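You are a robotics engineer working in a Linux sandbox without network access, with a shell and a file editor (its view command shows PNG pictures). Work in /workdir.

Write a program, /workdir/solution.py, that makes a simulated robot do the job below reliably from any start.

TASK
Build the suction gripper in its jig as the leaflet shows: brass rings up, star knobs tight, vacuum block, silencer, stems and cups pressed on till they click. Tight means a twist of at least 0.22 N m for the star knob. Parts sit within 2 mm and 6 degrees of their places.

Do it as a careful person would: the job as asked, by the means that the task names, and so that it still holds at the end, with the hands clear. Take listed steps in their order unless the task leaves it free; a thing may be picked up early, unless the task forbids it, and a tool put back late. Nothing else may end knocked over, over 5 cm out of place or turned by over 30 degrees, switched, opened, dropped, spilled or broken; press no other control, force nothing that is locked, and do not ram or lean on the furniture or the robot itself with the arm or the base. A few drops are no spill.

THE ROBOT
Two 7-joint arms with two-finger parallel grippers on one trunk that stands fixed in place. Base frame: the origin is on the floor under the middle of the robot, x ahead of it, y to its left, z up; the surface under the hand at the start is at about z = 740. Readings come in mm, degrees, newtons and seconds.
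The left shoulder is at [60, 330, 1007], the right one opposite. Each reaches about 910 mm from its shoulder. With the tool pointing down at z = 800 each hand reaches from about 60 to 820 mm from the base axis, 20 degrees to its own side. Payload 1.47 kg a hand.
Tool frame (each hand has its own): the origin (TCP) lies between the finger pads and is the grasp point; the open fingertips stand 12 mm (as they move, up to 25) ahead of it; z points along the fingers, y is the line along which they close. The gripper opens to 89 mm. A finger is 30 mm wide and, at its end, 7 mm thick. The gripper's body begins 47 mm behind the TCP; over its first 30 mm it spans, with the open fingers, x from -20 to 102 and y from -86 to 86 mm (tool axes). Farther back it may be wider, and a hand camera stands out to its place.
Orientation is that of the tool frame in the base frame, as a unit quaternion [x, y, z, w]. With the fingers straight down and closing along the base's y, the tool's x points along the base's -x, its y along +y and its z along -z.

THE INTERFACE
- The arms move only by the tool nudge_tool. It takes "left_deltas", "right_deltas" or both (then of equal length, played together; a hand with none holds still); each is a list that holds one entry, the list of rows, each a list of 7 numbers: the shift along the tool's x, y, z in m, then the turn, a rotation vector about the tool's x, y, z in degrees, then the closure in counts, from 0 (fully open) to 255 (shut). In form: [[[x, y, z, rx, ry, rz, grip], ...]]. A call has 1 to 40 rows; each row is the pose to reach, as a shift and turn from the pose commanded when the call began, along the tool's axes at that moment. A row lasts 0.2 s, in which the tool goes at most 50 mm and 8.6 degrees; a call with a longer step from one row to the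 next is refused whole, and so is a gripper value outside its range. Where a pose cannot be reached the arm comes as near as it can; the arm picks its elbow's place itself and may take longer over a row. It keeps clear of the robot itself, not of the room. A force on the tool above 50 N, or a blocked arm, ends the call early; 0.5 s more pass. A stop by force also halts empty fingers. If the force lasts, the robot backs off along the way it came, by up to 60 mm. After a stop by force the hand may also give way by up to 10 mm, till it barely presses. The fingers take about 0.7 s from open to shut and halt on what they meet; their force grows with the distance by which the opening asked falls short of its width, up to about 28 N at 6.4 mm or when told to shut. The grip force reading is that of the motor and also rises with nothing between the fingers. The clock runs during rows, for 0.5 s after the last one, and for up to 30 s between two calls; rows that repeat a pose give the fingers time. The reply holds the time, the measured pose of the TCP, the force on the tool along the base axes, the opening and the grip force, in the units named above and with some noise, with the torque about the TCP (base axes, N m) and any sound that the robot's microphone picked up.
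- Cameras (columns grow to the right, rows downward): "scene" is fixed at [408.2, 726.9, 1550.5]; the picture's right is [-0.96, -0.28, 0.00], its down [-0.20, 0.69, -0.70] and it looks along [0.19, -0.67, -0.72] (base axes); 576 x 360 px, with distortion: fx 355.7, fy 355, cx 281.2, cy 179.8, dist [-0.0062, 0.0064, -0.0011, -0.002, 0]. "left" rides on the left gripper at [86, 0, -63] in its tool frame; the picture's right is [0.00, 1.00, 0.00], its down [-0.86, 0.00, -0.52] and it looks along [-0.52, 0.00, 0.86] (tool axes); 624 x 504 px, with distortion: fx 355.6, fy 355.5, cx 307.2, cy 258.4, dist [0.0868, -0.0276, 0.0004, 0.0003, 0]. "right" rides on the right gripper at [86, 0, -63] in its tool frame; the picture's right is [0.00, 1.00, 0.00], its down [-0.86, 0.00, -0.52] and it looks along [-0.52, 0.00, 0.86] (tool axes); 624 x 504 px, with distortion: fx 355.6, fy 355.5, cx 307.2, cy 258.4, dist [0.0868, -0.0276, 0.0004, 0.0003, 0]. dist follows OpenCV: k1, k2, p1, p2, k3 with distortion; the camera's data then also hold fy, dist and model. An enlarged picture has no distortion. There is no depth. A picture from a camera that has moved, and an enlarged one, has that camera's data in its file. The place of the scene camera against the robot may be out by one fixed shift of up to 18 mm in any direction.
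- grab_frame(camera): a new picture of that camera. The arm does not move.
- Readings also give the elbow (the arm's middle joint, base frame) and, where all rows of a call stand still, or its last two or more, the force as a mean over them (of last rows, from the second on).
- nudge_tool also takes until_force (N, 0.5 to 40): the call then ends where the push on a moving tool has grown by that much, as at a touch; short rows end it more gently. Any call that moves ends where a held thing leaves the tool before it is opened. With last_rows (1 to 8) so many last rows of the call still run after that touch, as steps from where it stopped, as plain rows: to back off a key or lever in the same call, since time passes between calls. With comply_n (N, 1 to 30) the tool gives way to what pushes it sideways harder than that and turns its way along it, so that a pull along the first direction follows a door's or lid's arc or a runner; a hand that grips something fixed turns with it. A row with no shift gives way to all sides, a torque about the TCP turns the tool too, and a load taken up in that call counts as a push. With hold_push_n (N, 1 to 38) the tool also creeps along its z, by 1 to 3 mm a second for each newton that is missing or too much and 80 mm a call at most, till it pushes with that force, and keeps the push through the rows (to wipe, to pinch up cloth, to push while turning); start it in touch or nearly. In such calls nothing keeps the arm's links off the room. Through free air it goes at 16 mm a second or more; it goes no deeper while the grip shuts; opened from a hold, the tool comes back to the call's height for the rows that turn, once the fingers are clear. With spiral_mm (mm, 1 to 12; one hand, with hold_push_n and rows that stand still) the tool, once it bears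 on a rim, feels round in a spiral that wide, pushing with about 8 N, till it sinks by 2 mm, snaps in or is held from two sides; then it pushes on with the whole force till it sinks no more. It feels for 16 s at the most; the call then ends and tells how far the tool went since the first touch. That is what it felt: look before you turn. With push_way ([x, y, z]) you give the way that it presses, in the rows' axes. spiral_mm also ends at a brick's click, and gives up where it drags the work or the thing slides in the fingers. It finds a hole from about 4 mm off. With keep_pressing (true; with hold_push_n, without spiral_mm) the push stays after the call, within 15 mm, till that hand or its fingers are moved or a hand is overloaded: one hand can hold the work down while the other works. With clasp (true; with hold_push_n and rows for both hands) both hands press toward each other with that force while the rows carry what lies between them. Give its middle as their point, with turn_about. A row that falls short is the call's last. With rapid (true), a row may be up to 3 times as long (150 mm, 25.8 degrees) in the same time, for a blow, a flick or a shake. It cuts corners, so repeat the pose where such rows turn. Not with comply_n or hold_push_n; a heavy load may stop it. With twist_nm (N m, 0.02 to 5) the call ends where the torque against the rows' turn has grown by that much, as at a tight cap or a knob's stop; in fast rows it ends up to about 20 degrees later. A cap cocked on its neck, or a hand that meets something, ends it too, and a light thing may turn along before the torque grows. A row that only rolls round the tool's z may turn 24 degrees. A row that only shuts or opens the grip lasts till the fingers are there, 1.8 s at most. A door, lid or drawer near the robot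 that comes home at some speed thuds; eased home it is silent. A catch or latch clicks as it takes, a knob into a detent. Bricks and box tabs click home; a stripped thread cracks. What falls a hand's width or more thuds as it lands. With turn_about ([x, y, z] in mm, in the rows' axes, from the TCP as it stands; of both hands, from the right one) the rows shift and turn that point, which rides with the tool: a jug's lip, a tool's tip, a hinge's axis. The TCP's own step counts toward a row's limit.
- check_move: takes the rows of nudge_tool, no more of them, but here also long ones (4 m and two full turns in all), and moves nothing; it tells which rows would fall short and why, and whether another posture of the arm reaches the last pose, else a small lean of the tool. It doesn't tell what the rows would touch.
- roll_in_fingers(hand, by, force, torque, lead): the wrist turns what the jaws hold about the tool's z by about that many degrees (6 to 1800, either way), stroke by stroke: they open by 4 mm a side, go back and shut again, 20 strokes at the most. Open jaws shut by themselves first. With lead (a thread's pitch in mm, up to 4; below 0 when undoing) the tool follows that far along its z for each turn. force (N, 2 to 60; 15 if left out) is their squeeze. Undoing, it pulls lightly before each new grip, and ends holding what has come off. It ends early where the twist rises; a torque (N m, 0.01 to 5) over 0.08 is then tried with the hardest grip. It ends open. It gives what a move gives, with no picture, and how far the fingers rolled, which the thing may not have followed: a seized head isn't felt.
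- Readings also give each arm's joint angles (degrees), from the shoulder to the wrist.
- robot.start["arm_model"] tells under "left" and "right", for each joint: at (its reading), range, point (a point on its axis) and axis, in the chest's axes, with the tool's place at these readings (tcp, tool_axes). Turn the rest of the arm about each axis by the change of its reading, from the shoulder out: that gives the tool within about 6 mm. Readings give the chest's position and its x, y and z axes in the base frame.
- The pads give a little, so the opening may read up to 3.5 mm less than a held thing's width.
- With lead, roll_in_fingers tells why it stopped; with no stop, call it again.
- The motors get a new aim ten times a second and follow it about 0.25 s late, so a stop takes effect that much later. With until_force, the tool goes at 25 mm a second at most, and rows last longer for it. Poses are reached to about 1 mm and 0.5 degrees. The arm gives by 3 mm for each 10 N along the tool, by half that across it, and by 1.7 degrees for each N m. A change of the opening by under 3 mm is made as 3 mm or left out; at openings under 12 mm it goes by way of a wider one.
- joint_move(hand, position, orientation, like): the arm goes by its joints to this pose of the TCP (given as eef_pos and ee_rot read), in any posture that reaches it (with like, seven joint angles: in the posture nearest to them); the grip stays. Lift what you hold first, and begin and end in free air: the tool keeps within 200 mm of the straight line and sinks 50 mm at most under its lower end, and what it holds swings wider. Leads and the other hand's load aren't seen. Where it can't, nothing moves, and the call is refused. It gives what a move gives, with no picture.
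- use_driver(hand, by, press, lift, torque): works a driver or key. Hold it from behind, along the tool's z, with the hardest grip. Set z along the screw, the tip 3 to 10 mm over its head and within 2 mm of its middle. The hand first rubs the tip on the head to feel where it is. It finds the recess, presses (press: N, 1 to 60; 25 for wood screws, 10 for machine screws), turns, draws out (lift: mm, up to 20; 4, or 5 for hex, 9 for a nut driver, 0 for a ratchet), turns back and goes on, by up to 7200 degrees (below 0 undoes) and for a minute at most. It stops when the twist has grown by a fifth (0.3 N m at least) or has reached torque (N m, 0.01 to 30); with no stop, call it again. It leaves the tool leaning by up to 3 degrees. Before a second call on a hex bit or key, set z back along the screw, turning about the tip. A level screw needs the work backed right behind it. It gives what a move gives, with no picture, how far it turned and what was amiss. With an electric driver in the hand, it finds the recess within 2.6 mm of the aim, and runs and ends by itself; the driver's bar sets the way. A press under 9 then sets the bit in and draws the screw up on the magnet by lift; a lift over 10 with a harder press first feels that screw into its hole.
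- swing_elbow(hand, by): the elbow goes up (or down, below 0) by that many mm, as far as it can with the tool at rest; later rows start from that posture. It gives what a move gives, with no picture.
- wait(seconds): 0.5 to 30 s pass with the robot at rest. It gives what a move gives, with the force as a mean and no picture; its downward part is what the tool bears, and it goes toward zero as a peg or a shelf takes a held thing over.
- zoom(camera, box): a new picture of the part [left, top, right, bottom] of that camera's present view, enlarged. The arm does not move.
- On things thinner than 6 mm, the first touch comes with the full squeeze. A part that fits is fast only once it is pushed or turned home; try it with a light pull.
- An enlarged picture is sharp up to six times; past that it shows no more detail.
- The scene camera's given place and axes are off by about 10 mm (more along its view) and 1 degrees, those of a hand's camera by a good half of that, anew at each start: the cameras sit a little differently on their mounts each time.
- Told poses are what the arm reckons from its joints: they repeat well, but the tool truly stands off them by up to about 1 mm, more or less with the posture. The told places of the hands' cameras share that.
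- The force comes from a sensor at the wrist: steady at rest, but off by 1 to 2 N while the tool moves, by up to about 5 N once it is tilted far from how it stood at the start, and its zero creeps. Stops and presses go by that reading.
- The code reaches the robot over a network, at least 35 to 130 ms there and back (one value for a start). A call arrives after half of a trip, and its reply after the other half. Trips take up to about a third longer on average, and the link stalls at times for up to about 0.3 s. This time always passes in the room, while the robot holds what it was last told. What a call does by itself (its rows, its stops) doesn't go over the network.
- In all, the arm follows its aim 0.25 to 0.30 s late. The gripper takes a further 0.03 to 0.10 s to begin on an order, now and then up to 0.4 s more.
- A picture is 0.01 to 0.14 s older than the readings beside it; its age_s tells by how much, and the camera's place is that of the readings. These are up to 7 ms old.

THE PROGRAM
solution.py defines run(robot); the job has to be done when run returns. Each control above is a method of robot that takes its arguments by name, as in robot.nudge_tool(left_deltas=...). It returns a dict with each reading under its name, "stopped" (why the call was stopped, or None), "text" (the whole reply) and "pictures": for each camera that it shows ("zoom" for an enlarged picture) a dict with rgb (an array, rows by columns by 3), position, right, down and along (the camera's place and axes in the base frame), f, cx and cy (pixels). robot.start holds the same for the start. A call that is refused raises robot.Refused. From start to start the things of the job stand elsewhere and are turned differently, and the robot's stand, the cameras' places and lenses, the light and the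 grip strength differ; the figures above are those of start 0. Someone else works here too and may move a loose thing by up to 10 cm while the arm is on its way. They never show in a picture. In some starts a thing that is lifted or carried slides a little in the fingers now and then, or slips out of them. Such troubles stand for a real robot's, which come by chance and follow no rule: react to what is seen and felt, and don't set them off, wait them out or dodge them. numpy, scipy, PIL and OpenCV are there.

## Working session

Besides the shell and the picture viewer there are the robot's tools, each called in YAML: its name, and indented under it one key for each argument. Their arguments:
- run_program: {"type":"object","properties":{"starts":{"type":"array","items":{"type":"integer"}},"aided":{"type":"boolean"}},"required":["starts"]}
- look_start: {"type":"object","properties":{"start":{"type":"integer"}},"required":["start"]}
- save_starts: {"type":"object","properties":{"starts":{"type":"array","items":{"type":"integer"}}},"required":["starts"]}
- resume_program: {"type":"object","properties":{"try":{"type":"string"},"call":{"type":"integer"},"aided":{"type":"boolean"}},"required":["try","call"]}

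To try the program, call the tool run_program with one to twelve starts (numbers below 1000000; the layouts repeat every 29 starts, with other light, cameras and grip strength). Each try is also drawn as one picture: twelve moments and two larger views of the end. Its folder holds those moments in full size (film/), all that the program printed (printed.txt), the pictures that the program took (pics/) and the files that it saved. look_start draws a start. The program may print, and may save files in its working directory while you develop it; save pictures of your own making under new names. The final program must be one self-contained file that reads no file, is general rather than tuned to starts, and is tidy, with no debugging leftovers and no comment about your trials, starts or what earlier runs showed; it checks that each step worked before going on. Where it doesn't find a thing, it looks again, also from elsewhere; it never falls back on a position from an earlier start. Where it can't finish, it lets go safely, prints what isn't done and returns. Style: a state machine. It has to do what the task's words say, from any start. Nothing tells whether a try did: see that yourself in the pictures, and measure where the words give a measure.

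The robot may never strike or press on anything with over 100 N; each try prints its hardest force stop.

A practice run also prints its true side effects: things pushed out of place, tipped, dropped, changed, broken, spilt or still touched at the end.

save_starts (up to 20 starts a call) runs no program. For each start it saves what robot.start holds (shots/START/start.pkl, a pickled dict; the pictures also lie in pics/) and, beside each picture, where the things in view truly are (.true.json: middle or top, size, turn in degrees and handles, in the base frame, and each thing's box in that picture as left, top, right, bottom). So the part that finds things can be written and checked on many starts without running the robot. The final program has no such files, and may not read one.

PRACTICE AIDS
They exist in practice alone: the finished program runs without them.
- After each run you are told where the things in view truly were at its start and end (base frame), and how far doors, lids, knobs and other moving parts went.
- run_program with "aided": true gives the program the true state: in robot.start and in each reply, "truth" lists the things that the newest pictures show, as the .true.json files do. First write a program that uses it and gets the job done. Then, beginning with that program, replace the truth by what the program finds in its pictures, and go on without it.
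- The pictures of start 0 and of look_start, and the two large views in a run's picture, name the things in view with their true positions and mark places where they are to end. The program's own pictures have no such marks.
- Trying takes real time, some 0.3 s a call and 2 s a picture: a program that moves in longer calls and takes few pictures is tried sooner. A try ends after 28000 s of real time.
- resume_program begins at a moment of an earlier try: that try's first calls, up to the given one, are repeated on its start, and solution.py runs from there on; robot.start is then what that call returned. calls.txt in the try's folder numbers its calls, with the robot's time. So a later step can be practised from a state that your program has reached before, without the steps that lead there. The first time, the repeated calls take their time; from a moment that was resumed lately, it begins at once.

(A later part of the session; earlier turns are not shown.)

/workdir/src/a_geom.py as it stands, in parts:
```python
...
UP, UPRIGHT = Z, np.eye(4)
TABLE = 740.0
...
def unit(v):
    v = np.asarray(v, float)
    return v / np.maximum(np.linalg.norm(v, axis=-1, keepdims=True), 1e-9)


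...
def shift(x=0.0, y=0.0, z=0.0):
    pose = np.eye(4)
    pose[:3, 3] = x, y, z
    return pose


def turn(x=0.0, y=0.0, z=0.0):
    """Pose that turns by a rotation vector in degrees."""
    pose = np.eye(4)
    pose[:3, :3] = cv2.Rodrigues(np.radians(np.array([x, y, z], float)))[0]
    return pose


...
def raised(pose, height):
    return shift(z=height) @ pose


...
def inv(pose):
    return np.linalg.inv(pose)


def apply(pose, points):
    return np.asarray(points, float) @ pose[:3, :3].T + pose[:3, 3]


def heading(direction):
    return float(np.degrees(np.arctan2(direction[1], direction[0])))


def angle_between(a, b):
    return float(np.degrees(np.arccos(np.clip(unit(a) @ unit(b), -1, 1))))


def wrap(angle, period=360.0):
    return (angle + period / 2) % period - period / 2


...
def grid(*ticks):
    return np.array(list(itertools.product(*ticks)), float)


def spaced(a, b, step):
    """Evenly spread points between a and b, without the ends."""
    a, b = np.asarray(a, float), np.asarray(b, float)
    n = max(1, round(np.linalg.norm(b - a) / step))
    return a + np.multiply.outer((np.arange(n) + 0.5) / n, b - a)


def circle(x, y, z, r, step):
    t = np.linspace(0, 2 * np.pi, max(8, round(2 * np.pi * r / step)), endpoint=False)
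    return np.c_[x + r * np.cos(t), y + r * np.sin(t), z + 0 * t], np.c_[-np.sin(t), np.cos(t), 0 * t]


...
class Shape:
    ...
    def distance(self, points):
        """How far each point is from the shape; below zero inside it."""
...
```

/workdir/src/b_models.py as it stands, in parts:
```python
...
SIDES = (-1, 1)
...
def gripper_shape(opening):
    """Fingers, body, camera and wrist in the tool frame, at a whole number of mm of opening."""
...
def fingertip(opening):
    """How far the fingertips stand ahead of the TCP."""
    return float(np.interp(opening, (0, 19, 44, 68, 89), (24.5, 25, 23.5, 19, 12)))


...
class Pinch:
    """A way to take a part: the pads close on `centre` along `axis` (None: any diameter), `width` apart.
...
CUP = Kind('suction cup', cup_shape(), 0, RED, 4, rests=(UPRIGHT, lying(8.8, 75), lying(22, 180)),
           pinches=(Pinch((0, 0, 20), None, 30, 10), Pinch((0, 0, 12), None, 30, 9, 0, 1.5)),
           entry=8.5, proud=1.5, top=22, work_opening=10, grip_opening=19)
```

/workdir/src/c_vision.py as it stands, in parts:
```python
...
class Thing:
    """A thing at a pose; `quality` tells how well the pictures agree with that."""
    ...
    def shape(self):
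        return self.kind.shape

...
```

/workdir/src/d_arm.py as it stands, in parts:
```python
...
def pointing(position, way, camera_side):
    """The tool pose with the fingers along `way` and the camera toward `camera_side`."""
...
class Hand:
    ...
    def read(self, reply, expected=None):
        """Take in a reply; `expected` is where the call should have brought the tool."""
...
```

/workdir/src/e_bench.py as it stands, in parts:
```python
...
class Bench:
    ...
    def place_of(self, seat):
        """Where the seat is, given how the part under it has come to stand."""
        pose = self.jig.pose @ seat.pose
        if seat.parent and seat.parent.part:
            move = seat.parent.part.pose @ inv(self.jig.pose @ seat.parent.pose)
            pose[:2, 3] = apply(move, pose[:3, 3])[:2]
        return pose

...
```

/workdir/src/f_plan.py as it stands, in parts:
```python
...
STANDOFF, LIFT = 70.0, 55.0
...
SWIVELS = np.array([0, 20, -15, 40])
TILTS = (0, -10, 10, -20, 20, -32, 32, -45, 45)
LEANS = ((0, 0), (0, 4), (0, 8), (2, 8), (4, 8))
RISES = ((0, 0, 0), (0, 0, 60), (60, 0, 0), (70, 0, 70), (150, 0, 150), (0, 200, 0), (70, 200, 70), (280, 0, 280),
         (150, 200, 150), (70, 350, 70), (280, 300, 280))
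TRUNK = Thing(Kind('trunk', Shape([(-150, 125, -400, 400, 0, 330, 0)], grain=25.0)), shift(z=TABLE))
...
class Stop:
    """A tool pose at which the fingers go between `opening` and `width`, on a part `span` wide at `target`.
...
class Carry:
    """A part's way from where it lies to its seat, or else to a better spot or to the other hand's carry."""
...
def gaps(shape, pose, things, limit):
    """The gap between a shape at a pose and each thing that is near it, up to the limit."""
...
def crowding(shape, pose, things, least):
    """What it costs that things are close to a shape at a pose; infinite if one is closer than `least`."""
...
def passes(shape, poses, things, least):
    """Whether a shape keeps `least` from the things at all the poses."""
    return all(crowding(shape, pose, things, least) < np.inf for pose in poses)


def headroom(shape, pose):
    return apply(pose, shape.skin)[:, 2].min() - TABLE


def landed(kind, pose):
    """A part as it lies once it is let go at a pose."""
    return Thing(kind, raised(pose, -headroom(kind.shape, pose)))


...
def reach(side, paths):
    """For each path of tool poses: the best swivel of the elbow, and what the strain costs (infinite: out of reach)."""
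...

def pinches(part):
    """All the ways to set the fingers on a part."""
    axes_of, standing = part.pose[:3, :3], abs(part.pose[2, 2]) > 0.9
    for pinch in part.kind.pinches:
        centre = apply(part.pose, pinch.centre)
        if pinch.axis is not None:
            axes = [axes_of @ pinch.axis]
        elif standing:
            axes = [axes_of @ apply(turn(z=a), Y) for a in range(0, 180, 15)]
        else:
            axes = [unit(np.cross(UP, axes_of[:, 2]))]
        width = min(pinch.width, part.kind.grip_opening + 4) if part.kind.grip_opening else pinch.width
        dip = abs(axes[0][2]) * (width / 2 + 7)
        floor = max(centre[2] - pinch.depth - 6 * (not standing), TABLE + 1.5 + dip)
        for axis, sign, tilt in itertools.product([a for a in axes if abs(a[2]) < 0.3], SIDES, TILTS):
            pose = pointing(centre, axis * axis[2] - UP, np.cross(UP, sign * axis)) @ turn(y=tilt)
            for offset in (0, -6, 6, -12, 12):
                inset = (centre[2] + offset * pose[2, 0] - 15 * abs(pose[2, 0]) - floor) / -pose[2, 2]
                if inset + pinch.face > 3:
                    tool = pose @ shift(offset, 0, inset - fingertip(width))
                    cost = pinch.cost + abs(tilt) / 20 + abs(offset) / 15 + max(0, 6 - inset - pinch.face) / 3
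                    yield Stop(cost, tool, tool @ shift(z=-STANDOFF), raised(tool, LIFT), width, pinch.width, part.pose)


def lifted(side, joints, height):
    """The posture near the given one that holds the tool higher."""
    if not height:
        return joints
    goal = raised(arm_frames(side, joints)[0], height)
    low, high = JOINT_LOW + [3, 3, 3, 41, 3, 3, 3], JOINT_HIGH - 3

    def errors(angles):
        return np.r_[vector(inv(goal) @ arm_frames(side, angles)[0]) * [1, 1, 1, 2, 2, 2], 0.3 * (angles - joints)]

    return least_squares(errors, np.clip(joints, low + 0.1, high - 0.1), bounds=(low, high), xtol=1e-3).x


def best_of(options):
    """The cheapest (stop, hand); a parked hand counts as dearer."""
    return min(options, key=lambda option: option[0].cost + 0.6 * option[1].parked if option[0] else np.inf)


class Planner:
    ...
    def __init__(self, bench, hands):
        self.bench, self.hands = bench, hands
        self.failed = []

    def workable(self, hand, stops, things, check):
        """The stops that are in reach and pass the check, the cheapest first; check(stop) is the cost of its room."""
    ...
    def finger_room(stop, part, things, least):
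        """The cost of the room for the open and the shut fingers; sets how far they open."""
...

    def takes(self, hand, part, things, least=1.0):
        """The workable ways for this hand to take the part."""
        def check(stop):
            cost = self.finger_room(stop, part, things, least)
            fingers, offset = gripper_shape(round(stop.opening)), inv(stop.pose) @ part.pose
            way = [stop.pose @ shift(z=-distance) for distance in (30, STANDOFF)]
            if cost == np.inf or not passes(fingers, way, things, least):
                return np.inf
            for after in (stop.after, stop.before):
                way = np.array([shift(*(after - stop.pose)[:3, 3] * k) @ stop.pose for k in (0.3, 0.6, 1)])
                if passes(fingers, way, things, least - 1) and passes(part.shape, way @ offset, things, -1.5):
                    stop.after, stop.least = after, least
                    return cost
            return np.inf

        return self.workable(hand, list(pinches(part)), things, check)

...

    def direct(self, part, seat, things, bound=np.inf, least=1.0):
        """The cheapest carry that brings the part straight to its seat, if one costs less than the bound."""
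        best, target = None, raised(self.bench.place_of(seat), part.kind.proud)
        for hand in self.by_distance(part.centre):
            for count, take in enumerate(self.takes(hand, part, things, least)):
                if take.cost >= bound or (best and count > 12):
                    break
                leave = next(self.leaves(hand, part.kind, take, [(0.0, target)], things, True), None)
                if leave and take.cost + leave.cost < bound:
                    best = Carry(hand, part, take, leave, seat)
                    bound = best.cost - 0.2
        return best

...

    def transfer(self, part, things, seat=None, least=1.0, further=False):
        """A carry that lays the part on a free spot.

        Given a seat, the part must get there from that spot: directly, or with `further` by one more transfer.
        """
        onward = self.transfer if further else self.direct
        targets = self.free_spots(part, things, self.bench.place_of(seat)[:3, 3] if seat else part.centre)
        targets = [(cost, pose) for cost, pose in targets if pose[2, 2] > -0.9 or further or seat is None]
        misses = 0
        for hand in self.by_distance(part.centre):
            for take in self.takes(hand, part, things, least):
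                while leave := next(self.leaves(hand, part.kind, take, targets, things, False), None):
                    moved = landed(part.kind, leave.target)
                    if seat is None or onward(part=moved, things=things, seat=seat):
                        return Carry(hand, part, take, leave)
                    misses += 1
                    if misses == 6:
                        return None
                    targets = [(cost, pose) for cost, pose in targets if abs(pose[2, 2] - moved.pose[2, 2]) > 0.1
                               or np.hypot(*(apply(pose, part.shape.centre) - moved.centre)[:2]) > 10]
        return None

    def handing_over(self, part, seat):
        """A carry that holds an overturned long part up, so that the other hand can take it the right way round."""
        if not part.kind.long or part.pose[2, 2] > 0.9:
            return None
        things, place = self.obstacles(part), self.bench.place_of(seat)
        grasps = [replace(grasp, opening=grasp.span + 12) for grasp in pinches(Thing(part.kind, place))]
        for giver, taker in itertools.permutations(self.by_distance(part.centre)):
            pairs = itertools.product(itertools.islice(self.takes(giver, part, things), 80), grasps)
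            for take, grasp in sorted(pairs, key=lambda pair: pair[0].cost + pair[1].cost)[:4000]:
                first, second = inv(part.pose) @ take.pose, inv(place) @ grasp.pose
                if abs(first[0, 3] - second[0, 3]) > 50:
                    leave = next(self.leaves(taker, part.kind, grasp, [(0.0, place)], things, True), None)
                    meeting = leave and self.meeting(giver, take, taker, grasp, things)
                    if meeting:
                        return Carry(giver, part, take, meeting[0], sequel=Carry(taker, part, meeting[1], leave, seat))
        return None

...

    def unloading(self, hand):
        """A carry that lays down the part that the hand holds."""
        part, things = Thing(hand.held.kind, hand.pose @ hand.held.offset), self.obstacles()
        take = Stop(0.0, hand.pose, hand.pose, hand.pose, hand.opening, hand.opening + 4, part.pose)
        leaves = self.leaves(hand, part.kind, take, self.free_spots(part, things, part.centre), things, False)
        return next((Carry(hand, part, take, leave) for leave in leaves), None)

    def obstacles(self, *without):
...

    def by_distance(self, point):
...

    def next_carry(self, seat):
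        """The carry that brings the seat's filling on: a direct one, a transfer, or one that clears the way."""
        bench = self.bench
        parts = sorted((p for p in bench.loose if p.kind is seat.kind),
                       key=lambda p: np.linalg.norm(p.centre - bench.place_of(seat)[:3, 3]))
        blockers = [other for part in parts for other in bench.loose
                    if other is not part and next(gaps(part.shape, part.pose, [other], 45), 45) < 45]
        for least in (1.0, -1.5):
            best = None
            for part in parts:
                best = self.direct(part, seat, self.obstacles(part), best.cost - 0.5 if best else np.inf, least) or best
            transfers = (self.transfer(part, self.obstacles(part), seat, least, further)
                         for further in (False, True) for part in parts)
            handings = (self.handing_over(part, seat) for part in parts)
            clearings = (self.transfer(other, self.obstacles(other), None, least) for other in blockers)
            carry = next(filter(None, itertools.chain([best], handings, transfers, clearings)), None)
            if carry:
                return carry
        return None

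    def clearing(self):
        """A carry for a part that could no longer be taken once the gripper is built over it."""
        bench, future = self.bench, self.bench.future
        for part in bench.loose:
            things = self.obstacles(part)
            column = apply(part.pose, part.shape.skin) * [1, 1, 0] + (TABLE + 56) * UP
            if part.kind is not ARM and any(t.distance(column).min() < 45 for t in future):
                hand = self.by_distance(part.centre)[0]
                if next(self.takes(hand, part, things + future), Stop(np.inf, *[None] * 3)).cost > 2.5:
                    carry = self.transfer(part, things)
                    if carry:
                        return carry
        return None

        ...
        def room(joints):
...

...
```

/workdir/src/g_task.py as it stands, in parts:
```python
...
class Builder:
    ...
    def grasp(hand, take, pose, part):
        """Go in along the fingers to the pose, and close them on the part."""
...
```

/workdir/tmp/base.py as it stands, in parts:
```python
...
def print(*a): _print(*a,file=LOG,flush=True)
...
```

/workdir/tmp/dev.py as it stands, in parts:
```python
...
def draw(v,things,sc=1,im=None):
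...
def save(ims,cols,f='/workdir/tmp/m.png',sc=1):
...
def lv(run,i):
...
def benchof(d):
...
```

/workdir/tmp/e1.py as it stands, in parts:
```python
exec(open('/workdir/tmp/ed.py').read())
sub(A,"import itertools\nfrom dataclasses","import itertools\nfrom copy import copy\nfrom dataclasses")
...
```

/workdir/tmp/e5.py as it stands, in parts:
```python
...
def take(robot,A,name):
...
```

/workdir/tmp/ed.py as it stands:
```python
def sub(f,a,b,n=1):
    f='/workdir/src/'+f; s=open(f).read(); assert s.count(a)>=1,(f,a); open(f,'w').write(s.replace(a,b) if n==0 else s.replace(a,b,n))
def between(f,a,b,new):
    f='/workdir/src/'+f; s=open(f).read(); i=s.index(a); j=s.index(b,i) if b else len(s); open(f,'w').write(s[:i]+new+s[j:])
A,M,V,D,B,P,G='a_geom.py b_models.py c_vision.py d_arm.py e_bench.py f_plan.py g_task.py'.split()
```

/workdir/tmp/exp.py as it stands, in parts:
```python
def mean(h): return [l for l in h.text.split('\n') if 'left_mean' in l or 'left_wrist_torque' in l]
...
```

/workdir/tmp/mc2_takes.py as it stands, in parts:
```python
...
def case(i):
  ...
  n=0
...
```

```bash
cd /workdir; cat > tmp/e2.py <<'E'
exec(open('/workdir/tmp/ed.py').read())
sub(P,'''TILTS = (0, -10, 10, -20, 20, -32, 32, -45, 45)
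''','''TILTS = (0, -10, 10, -20, 20, -32, 32, -45, 45)
STEEP_TILTS = (-58, 58)
EASY, CRAMPED = 1.0, -1.5
''')
between(P,'def pinches(part):','def lifted(','''def pinches(part, cramped=False):
    """All the ways to set the fingers on a part; where it is cramped, also steeper and shallower ones."""
    axes_of, standing = part.pose[:3, :3], abs(part.pose[2, 2]) > 0.9
    tilts, shortfalls = (TILTS + STEEP_TILTS, (0, 4, 9)) if cramped else (TILTS, (0,))
    for pinch in part.kind.pinches:
        centre = apply(part.pose, pinch.centre)
        if pinch.axis is not None:
            axes = [axes_of @ pinch.axis]
        elif standing:
            axes = [axes_of @ apply(turn(z=a), Y) for a in range(0, 180, 15)]
        else:
            axes = [unit(np.cross(UP, axes_of[:, 2]))]
        width = min(pinch.width, part.kind.grip_opening + 4) if part.kind.grip_opening else pinch.width
        for axis, sign, tilt in itertools.product([a for a in axes if abs(a[2]) < 0.75], SIDES, tilts):
            pose = pointing(centre, axis * axis[2] - UP, np.cross(UP, sign * axis)) @ turn(y=tilt)
            floor = max(centre[2] - pinch.depth - 6 * (not standing), TABLE + 1.5 + abs(axis[2]) * (width / 2 + 7))
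            for offset, short in itertools.product((0, -6, 6, -12, 12), shortfalls):
                inset = (centre[2] + offset * pose[2, 0] - 15 * abs(pose[2, 0]) - floor) / -pose[2, 2] - short
                if inset + pinch.face > 3:
                    tool = pose @ shift(offset, 0, inset - fingertip(width))
                    cost = pinch.cost + abs(tilt) / 20 + abs(offset) / 15 + max(0, 6 - inset - pinch.face) / 3
                    cost += short / 10 + 2 * axis[2] ** 2
                    yield Stop(cost, tool, tool @ shift(z=-STANDOFF), raised(tool, LIFT), width, pinch.width, part.pose)


def shoves(part, way, length):
    """The ways to set the shut fingers against a part and to push it so far along a level direction."""
    skin, fingers = apply(part.pose, part.shape.skin), gripper_shape(0).skin
    low, high = skin[:, 2].min(), skin[:, 2].max()
    for roll, tilt, lean in grid(range(0, 360, 30), (0, -25, 25, -45, 45, *STEEP_TILTS), (0, -25, 25)):
        pose = pointing((0, 0, 0), -UP, way) @ turn(z=roll) @ turn(y=tilt) @ turn(x=lean)
        points = apply(pose, fingers)
        lowest = points[:, 2].min()
        for share in (0.25, 0.7):
            tips = points[points[:, 2] - lowest < (1 - share) * (high - low) + 3]
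            start = part.centre - tips.mean(0)
            start += way * ((skin @ way).min() - 4 - ((tips + start) @ way).max())
            tool = shift(*start[:2], low + share * (high - low) - lowest) @ pose
            cost = (abs(tilt) + abs(lean) + abs(wrap(roll, 90))) / 25 + share
            yield Stop(cost, tool, tool @ shift(z=-STANDOFF), shift(*way * (length + 4)) @ tool, target=part.pose)


def openness(points, things):
    """How much room a hand has over each point; zero where nothing is in its way."""
    rooms = [t.distance(points + height * UP) - need for t in things for height, need in ((0, 40), (50, 70), (100, 90))]
    return np.min(rooms, axis=0, initial=0)


''')
sub(P,"def takes(self, hand, part, things, least=1.0):","def takes(self, hand, part, things, least=EASY):")
sub(P,"list(pinches(part)), things, check)","list(pinches(part, least == CRAMPED)), things, check)")
sub(P,"bound=np.inf, least=1.0)","bound=np.inf, least=EASY)")
sub(P,"seat=None, least=1.0,","seat=None, least=EASY,")
sub(P,'''    def unloading(self, hand):''','''    def shoving(self, part):
        """A push with the shut fingers that brings a part, which cannot be taken, to where there is more room."""
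        def check(stop):
            way = [stop.pose @ shift(z=-distance) for distance in (0, 15, 35, STANDOFF)]
            push = [shift(*point) @ stop.pose for point in spaced((0, 0, 0), (stop.after - stop.pose)[:3, 3], 8)]
            free = passes(fingers, way, [part, *things], EASY) and passes(fingers, [stop.after, *push], things, EASY)
            return crowding(fingers, stop.pose, things, EASY) if free and headroom(fingers, stop.pose) > 1 else np.inf

        things, fingers, stops = self.obstacles(part), gripper_shape(0), []
        for way in circle(0, 0, 0, 1, np.radians(15))[0]:
            lengths = list(itertools.takewhile(
                lambda length: passes(part.shape, [shift(*way * length + 2 * UP) @ part.pose], things, -0.5),
                range(8, 90, 8)))
            if len(lengths) > 1:
                costs = np.array(lengths) / 40 - openness(part.centre + np.outer(lengths, way), things) / 8
                best = 1 + costs[1:].argmin()
                stops += [replace(stop, cost=stop.cost + costs[best]) for stop in shoves(part, way, lengths[best])]
        stop, hand = best_of([(next(self.workable(hand, stops, things, check), None), hand) for hand in self.hands])
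        return stop and Carry(hand, part, stop, None)

    def unloading(self, hand):''')
between(P,'    def next_carry(','    def clearing(','''    def next_carry(self, seat):
        """The carry that brings the seat's filling on; a part that lies on the jig or the work goes first."""
        bench, place = self.bench, self.bench.place_of(seat)[:3, 3]
        parts = sorted((p for p in bench.loose if p.kind is seat.kind), key=lambda p: np.linalg.norm(p.centre - place))
        strays = [p for p in parts if headroom(p.shape, p.pose) > 4 or not passes(p.shape, [p.pose], [bench.jig], -0.5)]
        carries = itertools.chain(self.carries(strays, seat), self.carries([p for p in parts if p not in strays], seat))
        return next(filter(None, carries), None)

    def carries(self, parts, seat):
        """What can be done for a seat, the best first: a direct carry, a detour, making room, or a shove."""
        for least in (EASY, CRAMPED):
            best = None
            for part in parts:
                best = self.direct(part, seat, self.obstacles(part), best.cost - 0.5 if best else np.inf, least) or best
            yield best
            yield from (self.handing_over(part, seat, least) for part in parts)
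            for further, part in itertools.product((False, True), parts):
                yield self.transfer(part, self.obstacles(part), seat, least, further)
            for part, other in itertools.product(parts, self.bench.loose):
                if other not in (part, *self.laid) and next(gaps(part.shape, part.pose, [other], 45), 45) < 45:
                    yield self.transfer(other, self.obstacles(other), None, least)
        yield from map(self.shoving, parts)

''')
sub(P,"def handing_over(self, part, seat):","def handing_over(self, part, seat, least):")
sub(P,"self.takes(giver, part, things), 80)","self.takes(giver, part, things, least), 80)")
sub(P,"        self.failed = []\n","        self.failed, self.laid = [], []\n")
E
python3 tmp/e2.py; cat > tmp/mc2_b.py <<'E'
import sys; a=sys.argv[1:]; sys.argv=sys.argv[:1]
exec(open('/workdir/tmp/mc2_takes.py').read())
for i in eval(a[0]):
    B,H,P,seat=case(i); part=B.loose[-1]; B.loose=[part]; out=[]; t0=time.time()
    rel=apply(inv(B.jig.pose),part.centre).round()
    for n in range(4):
        things=P.obstacles(part)
        tk=next((t for least in (EASY,CRAMPED) for h in P.by_distance(part.centre) for t in P.takes(h,part,things,least)),None)
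        if tk: out.append(f'take {tk.cost:.1f} least {tk.least} gap {min(gaps(gripper_shape(round(tk.opening)),tk.pose,things,9),default=9):.1f}'); break
        c=P.shoving(part)
        if not c: out.append('STUCK'); break
        d=(c.take.after-c.take.pose)[:3,3]; out.append(f'shove {d[:2].round()} tilt {angle_between(c.take.pose[:3,2],-UP):.0f} c {c.take.cost:.1f}')
        part=Thing(part.kind,shift(*unit(d)*(np.linalg.norm(d)-4))@part.pose); B.loose=[part]
        if B.jig.distance(part.centre[None])[0]>headroom(part.shape,part.pose)+12: part.pose=landed(part.kind,part.pose).pose
    print(i,part.kind.name,rel,'seats',sum(s.done for s in B.seats),out,'%.0fs'%(time.time()-t0),flush=True)
E
(python3 tmp/mc2_b.py '[2,21,23,24,28,38,40,49,50,51]' > tmp/o1.txt 2>&1 &  python3 tmp/mc2_b.py '[56,57,67,87,92,93,103,111,117,119]' > tmp/o2.txt 2>&1; wait); cat tmp/o1.txt tmp/o2.txt | cut -c1-220
```

```text
2 cup stem [ 188. -444.    9.] seats 10 ['STUCK'] 6s
21 suction cup [76. 65. 11.] seats 13 ['STUCK'] 16s
23 silencer [ 76. -16.   8.] seats 6 ['take 4.9 least -1.5 gap -0.3'] 1s
24 cup stem [ -71. -125.    9.] seats 9 ['take 6.0 least -1.5 gap 6.9'] 1s
28 suction cup [ 88. -51.  12.] seats 12 ['take 4.0 least -1.5 gap -0.1'] 3s
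38 suction cup [  80. -343.   12.] seats 14 ['take 3.8 least -1.5 gap -0.9'] 1s
40 cup stem [52. 55. 19.] seats 7 ['STUCK'] 14s
49 cup stem [192. -61.   9.] seats 9 ['shove [  0. -20.] tilt 25 c 6.7', 'shove [  0. -20.] tilt 25 c 6.9', 'shove [ 0. 20.] tilt 25 c 7.1', 'shove [  0. -20.] tilt 25 c 6.9'] 28s
50 silencer [ 90. -87.   8.] seats 6 ['take 10.7 least -1.5 gap -0.5'] 1s
51 cup stem [ 104. -103.    9.] seats 10 ['take 7.6 least -1.5 gap 0.3'] 1s
56 suction cup [76. 77. 11.] seats 11 ['STUCK'] 24s
57 cup stem [86. 87.  9.] seats 9 ['STUCK'] 16s
67 suction cup [163. -48.  12.] seats 11 ['shove [  0. -20.] tilt 0 c 5.9', 'shove [  0. -20.] tilt 0 c 6.1', 'shove [  0. -20.] tilt 0 c 6.4', 'shove [ 0. 20.] tilt 0 c 6.6'] 50s
87 cup stem [-47.  46.  19.] seats 10 ['shove [20.  0.] tilt 0 c 6.3', 'shove [19.  5.] tilt 0 c 7.5', 'shove [19.  5.] tilt 35 c 10.4', 'STUCK'] 46s
92 cup stem [-59. -49.  19.] seats 9 ['shove [-92.   0.] tilt 25 c 5.8', 'take 0.0 least 1.0 gap 9.0'] 9s
93 cup stem [ 182. -436.    9.] seats 10 ['shove [ 0. 20.] tilt 50 c 15.4', 'shove [  0. -20.] tilt 50 c 12.6', 'shove [ 0. 20.] tilt 50 c 15.4', 'shove [  0. -20.] tilt 50 c 12.6'] 26s
103 cup stem [  73. -115.    9.] seats 7 ['shove [68.  0.] tilt 25 c 6.7', 'take 0.8 least 1.0 gap 6.0'] 22s
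111 silencer [ -36. -143.    8.] seats 6 ['take 3.8 least -1.5 gap 0.2'] 1s
117 silencer [ 45. -22.  18.] seats 6 ['take 2.5 least -1.5 gap 5.0'] 3s
119 silencer [ 23. -43.  18.] seats 6 ['shove [-19.  -5.] tilt 35 c 9.2', 'STUCK'] 21s
```

```bash
cd /workdir; cat > tmp/t1.py <<'E'
import sys; a=sys.argv[1:]; sys.argv=sys.argv[:1]
exec(open('/workdir/tmp/mc2_takes.py').read())
for i in (2,93,49,67,21,56,57):
    B,H,P,seat=case(i); part=B.loose[-1]; B.loose=[part]; things=P.obstacles(part)
    print(i,part.kind.name,part.centre,'axis',part.pose[:3,2],[(t.kind.name,t.pose[:2,3].round().tolist(),round(heading(t.pose[:,0])),round(next(gaps(part.shape,raised(part.pose,2),[t],99),99),1)) for t in B.fixtures[1:]+[B.jig]])
    S=list(pinches(part,True)); G=gripper_shape(round(S[0].width+8))
    R=[reach(h.side,np.array([(s.before,s.pose,s.after) for s in S]))[1]<np.inf for h in H]
    idx=np.random.default_rng(0).permutation(len(S))[:500]
    free=np.array([crowding(gripper_shape(round(S[k].width+6)),S[k].pose,things,-1.5)<np.inf for k in idx])
    print('    stops',len(S),'reach',[r.mean().round(2) for r in R],'free',free.mean().round(2),'both',[(r[idx]&free).sum() for r in R])
E
python3 tmp/t1.py; sed -n 1,40p tmp/mc2_gen.py 2>/dev/null | cut -c1-200; ls tmp/*.py | tr '\n' ' '
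```

```text
2 cup stem [ 708.39 -445.05  748.51] axis [ 0.23 -0.97 -0.04] [('bin', [842.0, -451.0], 1, np.float64(1.9)), ('leaflet', [739.0, -136.0], 2, np.float64(82.6)), ('jig', [521.0, -1.0], 0, 99)]
    stops 156 reach [np.float64(0.79), np.float64(0.0)] free 0.0 both [np.int64(0), np.int64(0)]
93 cup stem [ 702.19 -437.13  748.51] axis [ 0.68  0.73 -0.04] [('bin', [842.0, -451.0], 1, np.float64(0.3)), ('leaflet', [739.0, -136.0], 2, np.float64(76.2)), ('jig', [521.0, -1.0], 0, 99)]
    stops 156 reach [np.float64(0.79), np.float64(0.0)] free 0.0 both [np.int64(0), np.int64(0)]
49 cup stem [ 761.26 -109.49  748.51] axis [ 0.31  0.95 -0.04] [('bin', [892.0, -499.0], 1, 99), ('leaflet', [773.0, -167.0], -2, np.float64(1.1)), ('jig', [570.0, -48.0], 0, np.float64(99.0))]
    stops 156 reach [np.float64(0.35), np.float64(0.04)] free 0.01 both [np.int64(0), np.int64(0)]
67 suction cup [632.33   2.71 751.61] axis [-0.46  0.85  0.26] [('bin', [791.0, -399.0], 1, 99), ('leaflet', [651.0, 150.0], -2, np.float64(0.1)), ('jig', [470.0, 50.0], 0, np.float64(83.4))]
    stops 290 reach [np.float64(0.94), np.float64(0.7)] free 0.0 both [np.int64(0), np.int64(0)]
21 suction cup [646.35 115.67 751.  ] axis [-0. -0. -1.] [('bin', [889.0, -394.0], 5, 99), ('leaflet', [775.0, 114.0], 4, np.float64(99.0)), ('jig', [570.0, 51.0], 0, np.float64(0.4))]
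    stops 1152 reach [np.float64(0.3), np.float64(0.82)] free 0.01 both [np.int64(0), np.int64(0)]
56 suction cup [545.61 127.15 751.  ] axis [ 0.  0. -1.] [('bin', [791.0, -399.0], 1, 99), ('leaflet', [651.0, 150.0], -2, np.float64(88.1)), ('jig', [470.0, 50.0], 0, np.float64(0.2))]
    stops 1152 reach [np.float64(0.73), np.float64(0.94)] free 0.0 both [np.int64(1), np.int64(1)]
57 cup stem [606.62  86.54 748.51] axis [ 0.99  0.09 -0.04] [('bin', [840.0, -444.0], 2, 99), ('leaflet', [718.0, 91.0], 3, np.float64(85.7)), ('jig', [520.0, -0.0], 0, np.float64(0.4))]
    stops 156 reach [np.float64(0.63), np.float64(0.85)] free 0.08 both [np.int64(4), np.int64(11)]
__name__='x'
exec(open('/workdir/tmp/sim.py').read())
rng=np.random.default_rng(1); C=[]
fs=sorted(glob.glob('runs/029_*/s*_choose.pkl')+glob.glob('runs/036_*/s*_choose.pkl')+glob.glob('runs/038_*/s*_choose.pkl'))
fs=[f for f in fs if not any(k in f for k in ('start32','start38','start24'))]
tot=0
while len(C)<120:
    f=fs[rng.integers(len(fs))]; d=pickle.load(open(f,'rb'))['bench']; B=benchof(d)
    seat=next((s for s in B.seats if not s.done),None)
    if seat is None or seat.part or seat.kind in (BEAM,ARM): continue
    parts=[t for t in B.loose if t.kind is seat.kind]
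    if not parts: continue
    part=parts[rng.integers(len(parts))]; kind=part.kind; B.loose=[t for t in B.loose if t.kind is not kind]; things=B.things()
    k=rng.random()**3; p=part.centre*(1-k)+k*B.place_of(seat)[:3,3]; p=p[:2]+rng.normal(0,12,2)
    rest=kind.rests[0 if kind in (STEM,SILENCER) else rng.integers(len(kind.rests))]; yaw=rng.uniform(0,360)
    def at(p):
        sup=TABLE+10*bool(B.on_plate(np.array([[*p,TABLE]]))[0]); return shift(*p)@turn(z=yaw)@resting(rest,kind.shape,sup+0.3)
    ok=lambda p: min(gaps(kind.shape,at(p),things,3),default=3)>0.05
    if not ok(p): continue
    a=rng.uniform(0,2*np.pi); u=np.array([np.cos(a),np.sin(a)]); hit=False
    for _ in range(int(rng.exponential(55))):
        if B.on_plate(np.array([[*p,TABLE]]))[0] and not B.on_plate(np.array([[*(p+u),TABLE]]))[0]:
            q=p+u
            for _ in range(60):
                if ok(q): break
                q=q+u
            if ok(q): p=q; continue
        if not ok(p+u): hit=True; break
        p=p+u
    if p[0]<B.mat[0,0]-10: continue
    tot+=1
    if min(gaps(kind.shape,raised(at(p),3),[t for t in things if t not in B.loose],25),default=25)>=25: continue
    d=dict(d); d['things']=[t for t in d['things'] if t[0]!=kind.name]+[(kind.name,raised(at(p),-0.3),0.9)]
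    C.append((f,kind.name,round(angle_between(rest[:3,2],UP)),d))
print(len(C),'cramped of',tot); pickle.dump(C,open('tmp/mc2/cases.pkl','wb'))
tmp/a.py tmp/a1.py tmp/a2.py tmp/a3.py tmp/a4.py tmp/a5.py tmp/a6.py tmp/a7.py tmp/a8.py tmp/all.py tmp/b1.py tmp/b2.py tmp/b3.py tmp/b4.py tmp/b5.py tmp/b6.py tmp/b7.py tmp/b8.py tmp/b9.py tmp/ba0.py tmp/base.py tmp/col.py tmp/dev.py tmp/e.py tmp/e1.py tmp/e2.py tmp/e3.py tmp/e4.py tmp/e5.py tmp/e6.py tmp/e_lib.py tmp/ed.py tmp/exp.py tmp/exp2.py tmp/fitjig.py tmp/fitparts.py tmp/fp2.py tmp/hook.py tmp/ix.py tmp/k1.py tmp/kin.py tmp/leaf.py tmp/mc2_b.py tmp/mc2_gen.py tmp/mc2_takes.py tmp/mc_make.py tmp/mc_run.py tmp/mem.py tmp/mont.py tmp/ortho.py tmp/ov.py tmp/pm.py tmp/r1.py tmp/rect.py tmp/res.py tmp/shapefit.py tmp/sim.py tmp/stop_survey.py tmp/t.py tmp/t1.py tmp/t10.py tmp/t11.py tmp/t12.py tmp/t13.py tmp/t14.py tmp/t15.py tmp/t2.py tmp/t3.py tmp/t4.py tmp/t5.py tmp/t6.py tmp/t7.py tmp/t8.py tmp/t9.py tmp/t_held.py tmp/truth.py tmp/vis0.py tmp/x1.py 
```

```bash
cd /workdir; cat > tmp/e3.py <<'E'
exec(open('/workdir/tmp/ed.py').read())
between(P,'def pinches(part, cramped=False):','def shoves(','''def any_diameter(part):
    """Pinches across a part in every level direction; it may turn as the fingers close."""
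    skin, back = apply(part.pose, part.shape.skin), inv(part.pose)
    for axis in (apply(turn(z=angle), X) for angle in range(0, 180, 15)):
        along = (skin - part.centre) @ axis
        centre = part.centre + axis * (along.min() + along.max()) / 2
        yield Pinch(apply(back, centre), back[:3, :3] @ axis, np.ptp(along), 9, 0, np.ptp(along) / 25)


def grasps(part, daring):
    """All the ways to set the fingers on a part; the more daring, the steeper, shallower and less exact."""
    axes_of, standing = part.pose[:3, :3], abs(part.pose[2, 2]) > 0.9
    tilts, shortfalls = (TILTS, (0,)) if daring is EASY else (TILTS + STEEP_TILTS, (0, 4, 9))
    for pinch in any_diameter(part) if daring is ANYHOW else part.kind.pinches:
        centre = apply(part.pose, pinch.centre)
        if pinch.axis is not None:
            axes = [axes_of @ pinch.axis]
        elif standing:
            axes = [axes_of @ apply(turn(z=a), Y) for a in range(0, 180, 15)]
        else:
            axes = [unit(np.cross(UP, axes_of[:, 2]))]
        width = 14 if daring is ANYHOW else pinch.width
        width = part.kind.grip_opening + 4 if part.kind.grip_opening else width
        for axis, sign, tilt in itertools.product([a for a in axes if abs(a[2]) < 0.75], SIDES, tilts):
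            pose = pointing(centre, axis * axis[2] - UP, np.cross(UP, sign * axis)) @ turn(y=tilt)
            floor = max(centre[2] - pinch.depth - 6 * (not standing), TABLE + 1.5 + abs(axis[2]) * (width / 2 + 7))
            for offset, short in itertools.product((0, -6, 6, -12, 12), shortfalls):
                inset = (centre[2] + offset * pose[2, 0] - 15 * abs(pose[2, 0]) - floor) / -pose[2, 2] - short
                if inset + pinch.face > 3:
                    tool = pose @ shift(offset, 0, inset - fingertip(width))
                    cost = pinch.cost + abs(tilt) / 20 + abs(offset) / 15 + max(0, 6 - inset - pinch.face) / 3
                    cost += short / 10 + 2 * axis[2] ** 2
                    yield Stop(cost, tool, tool @ shift(z=-STANDOFF), raised(tool, LIFT), width, pinch.width, part.pose)


''')
sub(P,"EASY, CRAMPED = 1.0, -1.5","EASY, CRAMPED, ANYHOW = 1.0, -1.5, -1.4")
sub(P,"list(pinches(part, least == CRAMPED))","list(grasps(part, least))")
sub(P,"grasps = [replace(grasp, opening=grasp.span + 12) for grasp in pinches(Thing(part.kind, place))]","catches = [replace(grasp, opening=grasp.span + 12) for grasp in grasps(Thing(part.kind, place), EASY)]")
sub(P,"least), 80), grasps)","least), 80), catches)")
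E
python3 tmp/e3.py; sed -i 's/for least in (EASY,CRAMPED) for h/for least in (EASY,CRAMPED,ANYHOW) for h/' tmp/mc2_b.py
(python3 tmp/mc2_b.py '[2,21,40,49,92,103]' > tmp/o1.txt 2>&1 &  python3 tmp/mc2_b.py '[56,57,67,87,93,119]' > tmp/o2.txt 2>&1; wait); cat tmp/o1.txt tmp/o2.txt | cut -c1-220
```

```text
2 cup stem [ 188. -444.    9.] seats 10 ['STUCK'] 7s
21 suction cup [76. 65. 11.] seats 13 ['take 11.3 least -1.4 gap -0.4'] 4s
40 cup stem [52. 55. 19.] seats 7 ['STUCK'] 20s
49 cup stem [192. -61.   9.] seats 9 ['take 6.4 least -1.4 gap -1.2'] 1s
92 cup stem [-59. -49.  19.] seats 9 ['take 9.0 least -1.4 gap 0.7'] 6s
103 cup stem [  73. -115.    9.] seats 7 ['take 8.4 least -1.4 gap 4.8'] 2s
56 suction cup [76. 77. 11.] seats 11 ['STUCK'] 30s
57 cup stem [86. 87.  9.] seats 9 ['STUCK'] 18s
67 suction cup [163. -48.  12.] seats 11 ['take 2.1 least -1.4 gap 7.3'] 3s
87 cup stem [-47.  46.  19.] seats 10 ['shove [20.  0.] tilt 0 c 6.3', 'shove [19.  5.] tilt 0 c 7.5', 'shove [19.  5.] tilt 35 c 10.4', 'STUCK'] 76s
93 cup stem [ 182. -436.    9.] seats 10 ['take 7.8 least -1.4 gap 3.0'] 1s
119 silencer [ 23. -43.  18.] seats 6 ['shove [-19.  -5.] tilt 35 c 9.2', 'STUCK'] 30s
```

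```bash
cd /workdir; cat > tmp/t1.py <<'E'
import sys; a=sys.argv[1:]; sys.argv=sys.argv[:1]
exec(open('/workdir/tmp/mc2_takes.py').read())
from collections import Counter
for i in eval(a[0]):
    B,H,P,seat=case(i); part=B.loose[-1]; B.loose=[part]; things=P.obstacles(part)
    S=list(grasps(part,CRAMPED))[::3 if part.kind is CUP else 1]+list(grasps(part,ANYHOW)); n=Counter(); least=-1.5
    R=np.min([reach(h.side,np.array([(s.before,s.pose,s.after) for s in S]))[1] for h in H],axis=0)<np.inf
    R0=np.min([reach(h.side,np.array([(s.pose,s.pose@shift(z=-25)) for s in S]))[1] for h in H],axis=0)<np.inf
    for s,r,r0 in zip(S,R,R0):
        if P.finger_room(s,part,things,least)==np.inf: n['room']+=1; continue
        F=gripper_shape(round(s.opening)); off=inv(s.pose)@part.pose
        if not passes(F,[s.pose@shift(z=-d) for d in (30,70)],things,least): n['way',r,r0]+=1; continue
        ok=False
        for after in (s.after,s.before):
            way=np.array([shift(*(after-s.pose)[:3,3]*k)@s.pose for k in (.3,.6,1)])
            ok|=passes(F,way,things,least-1) and passes(part.shape,way@off,things,-1.5)
        n['ok' if ok else 'lift',int(r),int(r0)]+=1
    print(i,part.kind.name,apply(inv(B.jig.pose),part.centre).round(),part.pose[:3,2],B.jig.centre[:2].round(),dict(n),flush=True)
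E
(python3 tmp/t1.py '[2,40,56]' > tmp/o1.txt 2>&1 &  python3 tmp/t1.py '[57,87,119]' > tmp/o2.txt 2>&1; wait); cat tmp/o1.txt tmp/o2.txt | cut -c1-260; cat > tmp/t2.py <<'E'
exec(open('/workdir/tmp/dev.py').read())
ims=[]
for run,i in (('038_start43',13),('038_start43',10),('038_start36',12),('038_start36',9)):
    v=lv(run,i); w=lv(run,40); v.camera.correction=[lv(run,k) for k in range(28,60) if lv(run,k).side==v.side][0].camera.correction
    Bn=benchof(w.r['bench']); ims.append(draw(v,Bn.fixtures))
ims.append(np.array(Image.open('start0/pics/000_scene.png').convert('RGB')))
save(ims,3)
E
python3 tmp/t2.py
```

```text
2 cup stem [ 188. -444.    9.] [ 0.23 -0.97 -0.04] [521.  -1.] {'room': 876}
40 cup stem [52. 55. 19.] [ 0.26  0.96 -0.04] [570. -49.] {'room': 3150}
56 suction cup [76. 77. 11.] [ 0.  0. -1.] [470.  50.] {'room': 1581, ('lift', 1, 1): 3}
57 cup stem [86. 87.  9.] [ 0.99  0.09 -0.04] [520.  -0.] {'room': 868, ('lift', 1, 1): 7, ('ok', 0, 0): 1}
87 cup stem [-47.  46.  19.] [-0.97  0.26 -0.04] [521.  -1.] {'room': 3150}
119 silencer [ 23. -43.  18.] [0.97 0.24 0.  ] [569.  49.] {'room': 3396}Traceback (most recent call last):
  File "/workdir/tmp/t2.py", line 4, in <module>
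    v=lv(run,i); w=lv(run,40); v.camera.correction=[lv(run,k) for k in range(28,60) if lv(run,k).side==v.side][0].camera.correction
                                                   ~~~~~~~~~~~~~~~~~~~~~~~~~~~~~~~~~~~~~~~~~~~~~~~~~~~~~~~~~~~^^^
IndexError: list index out of range
```

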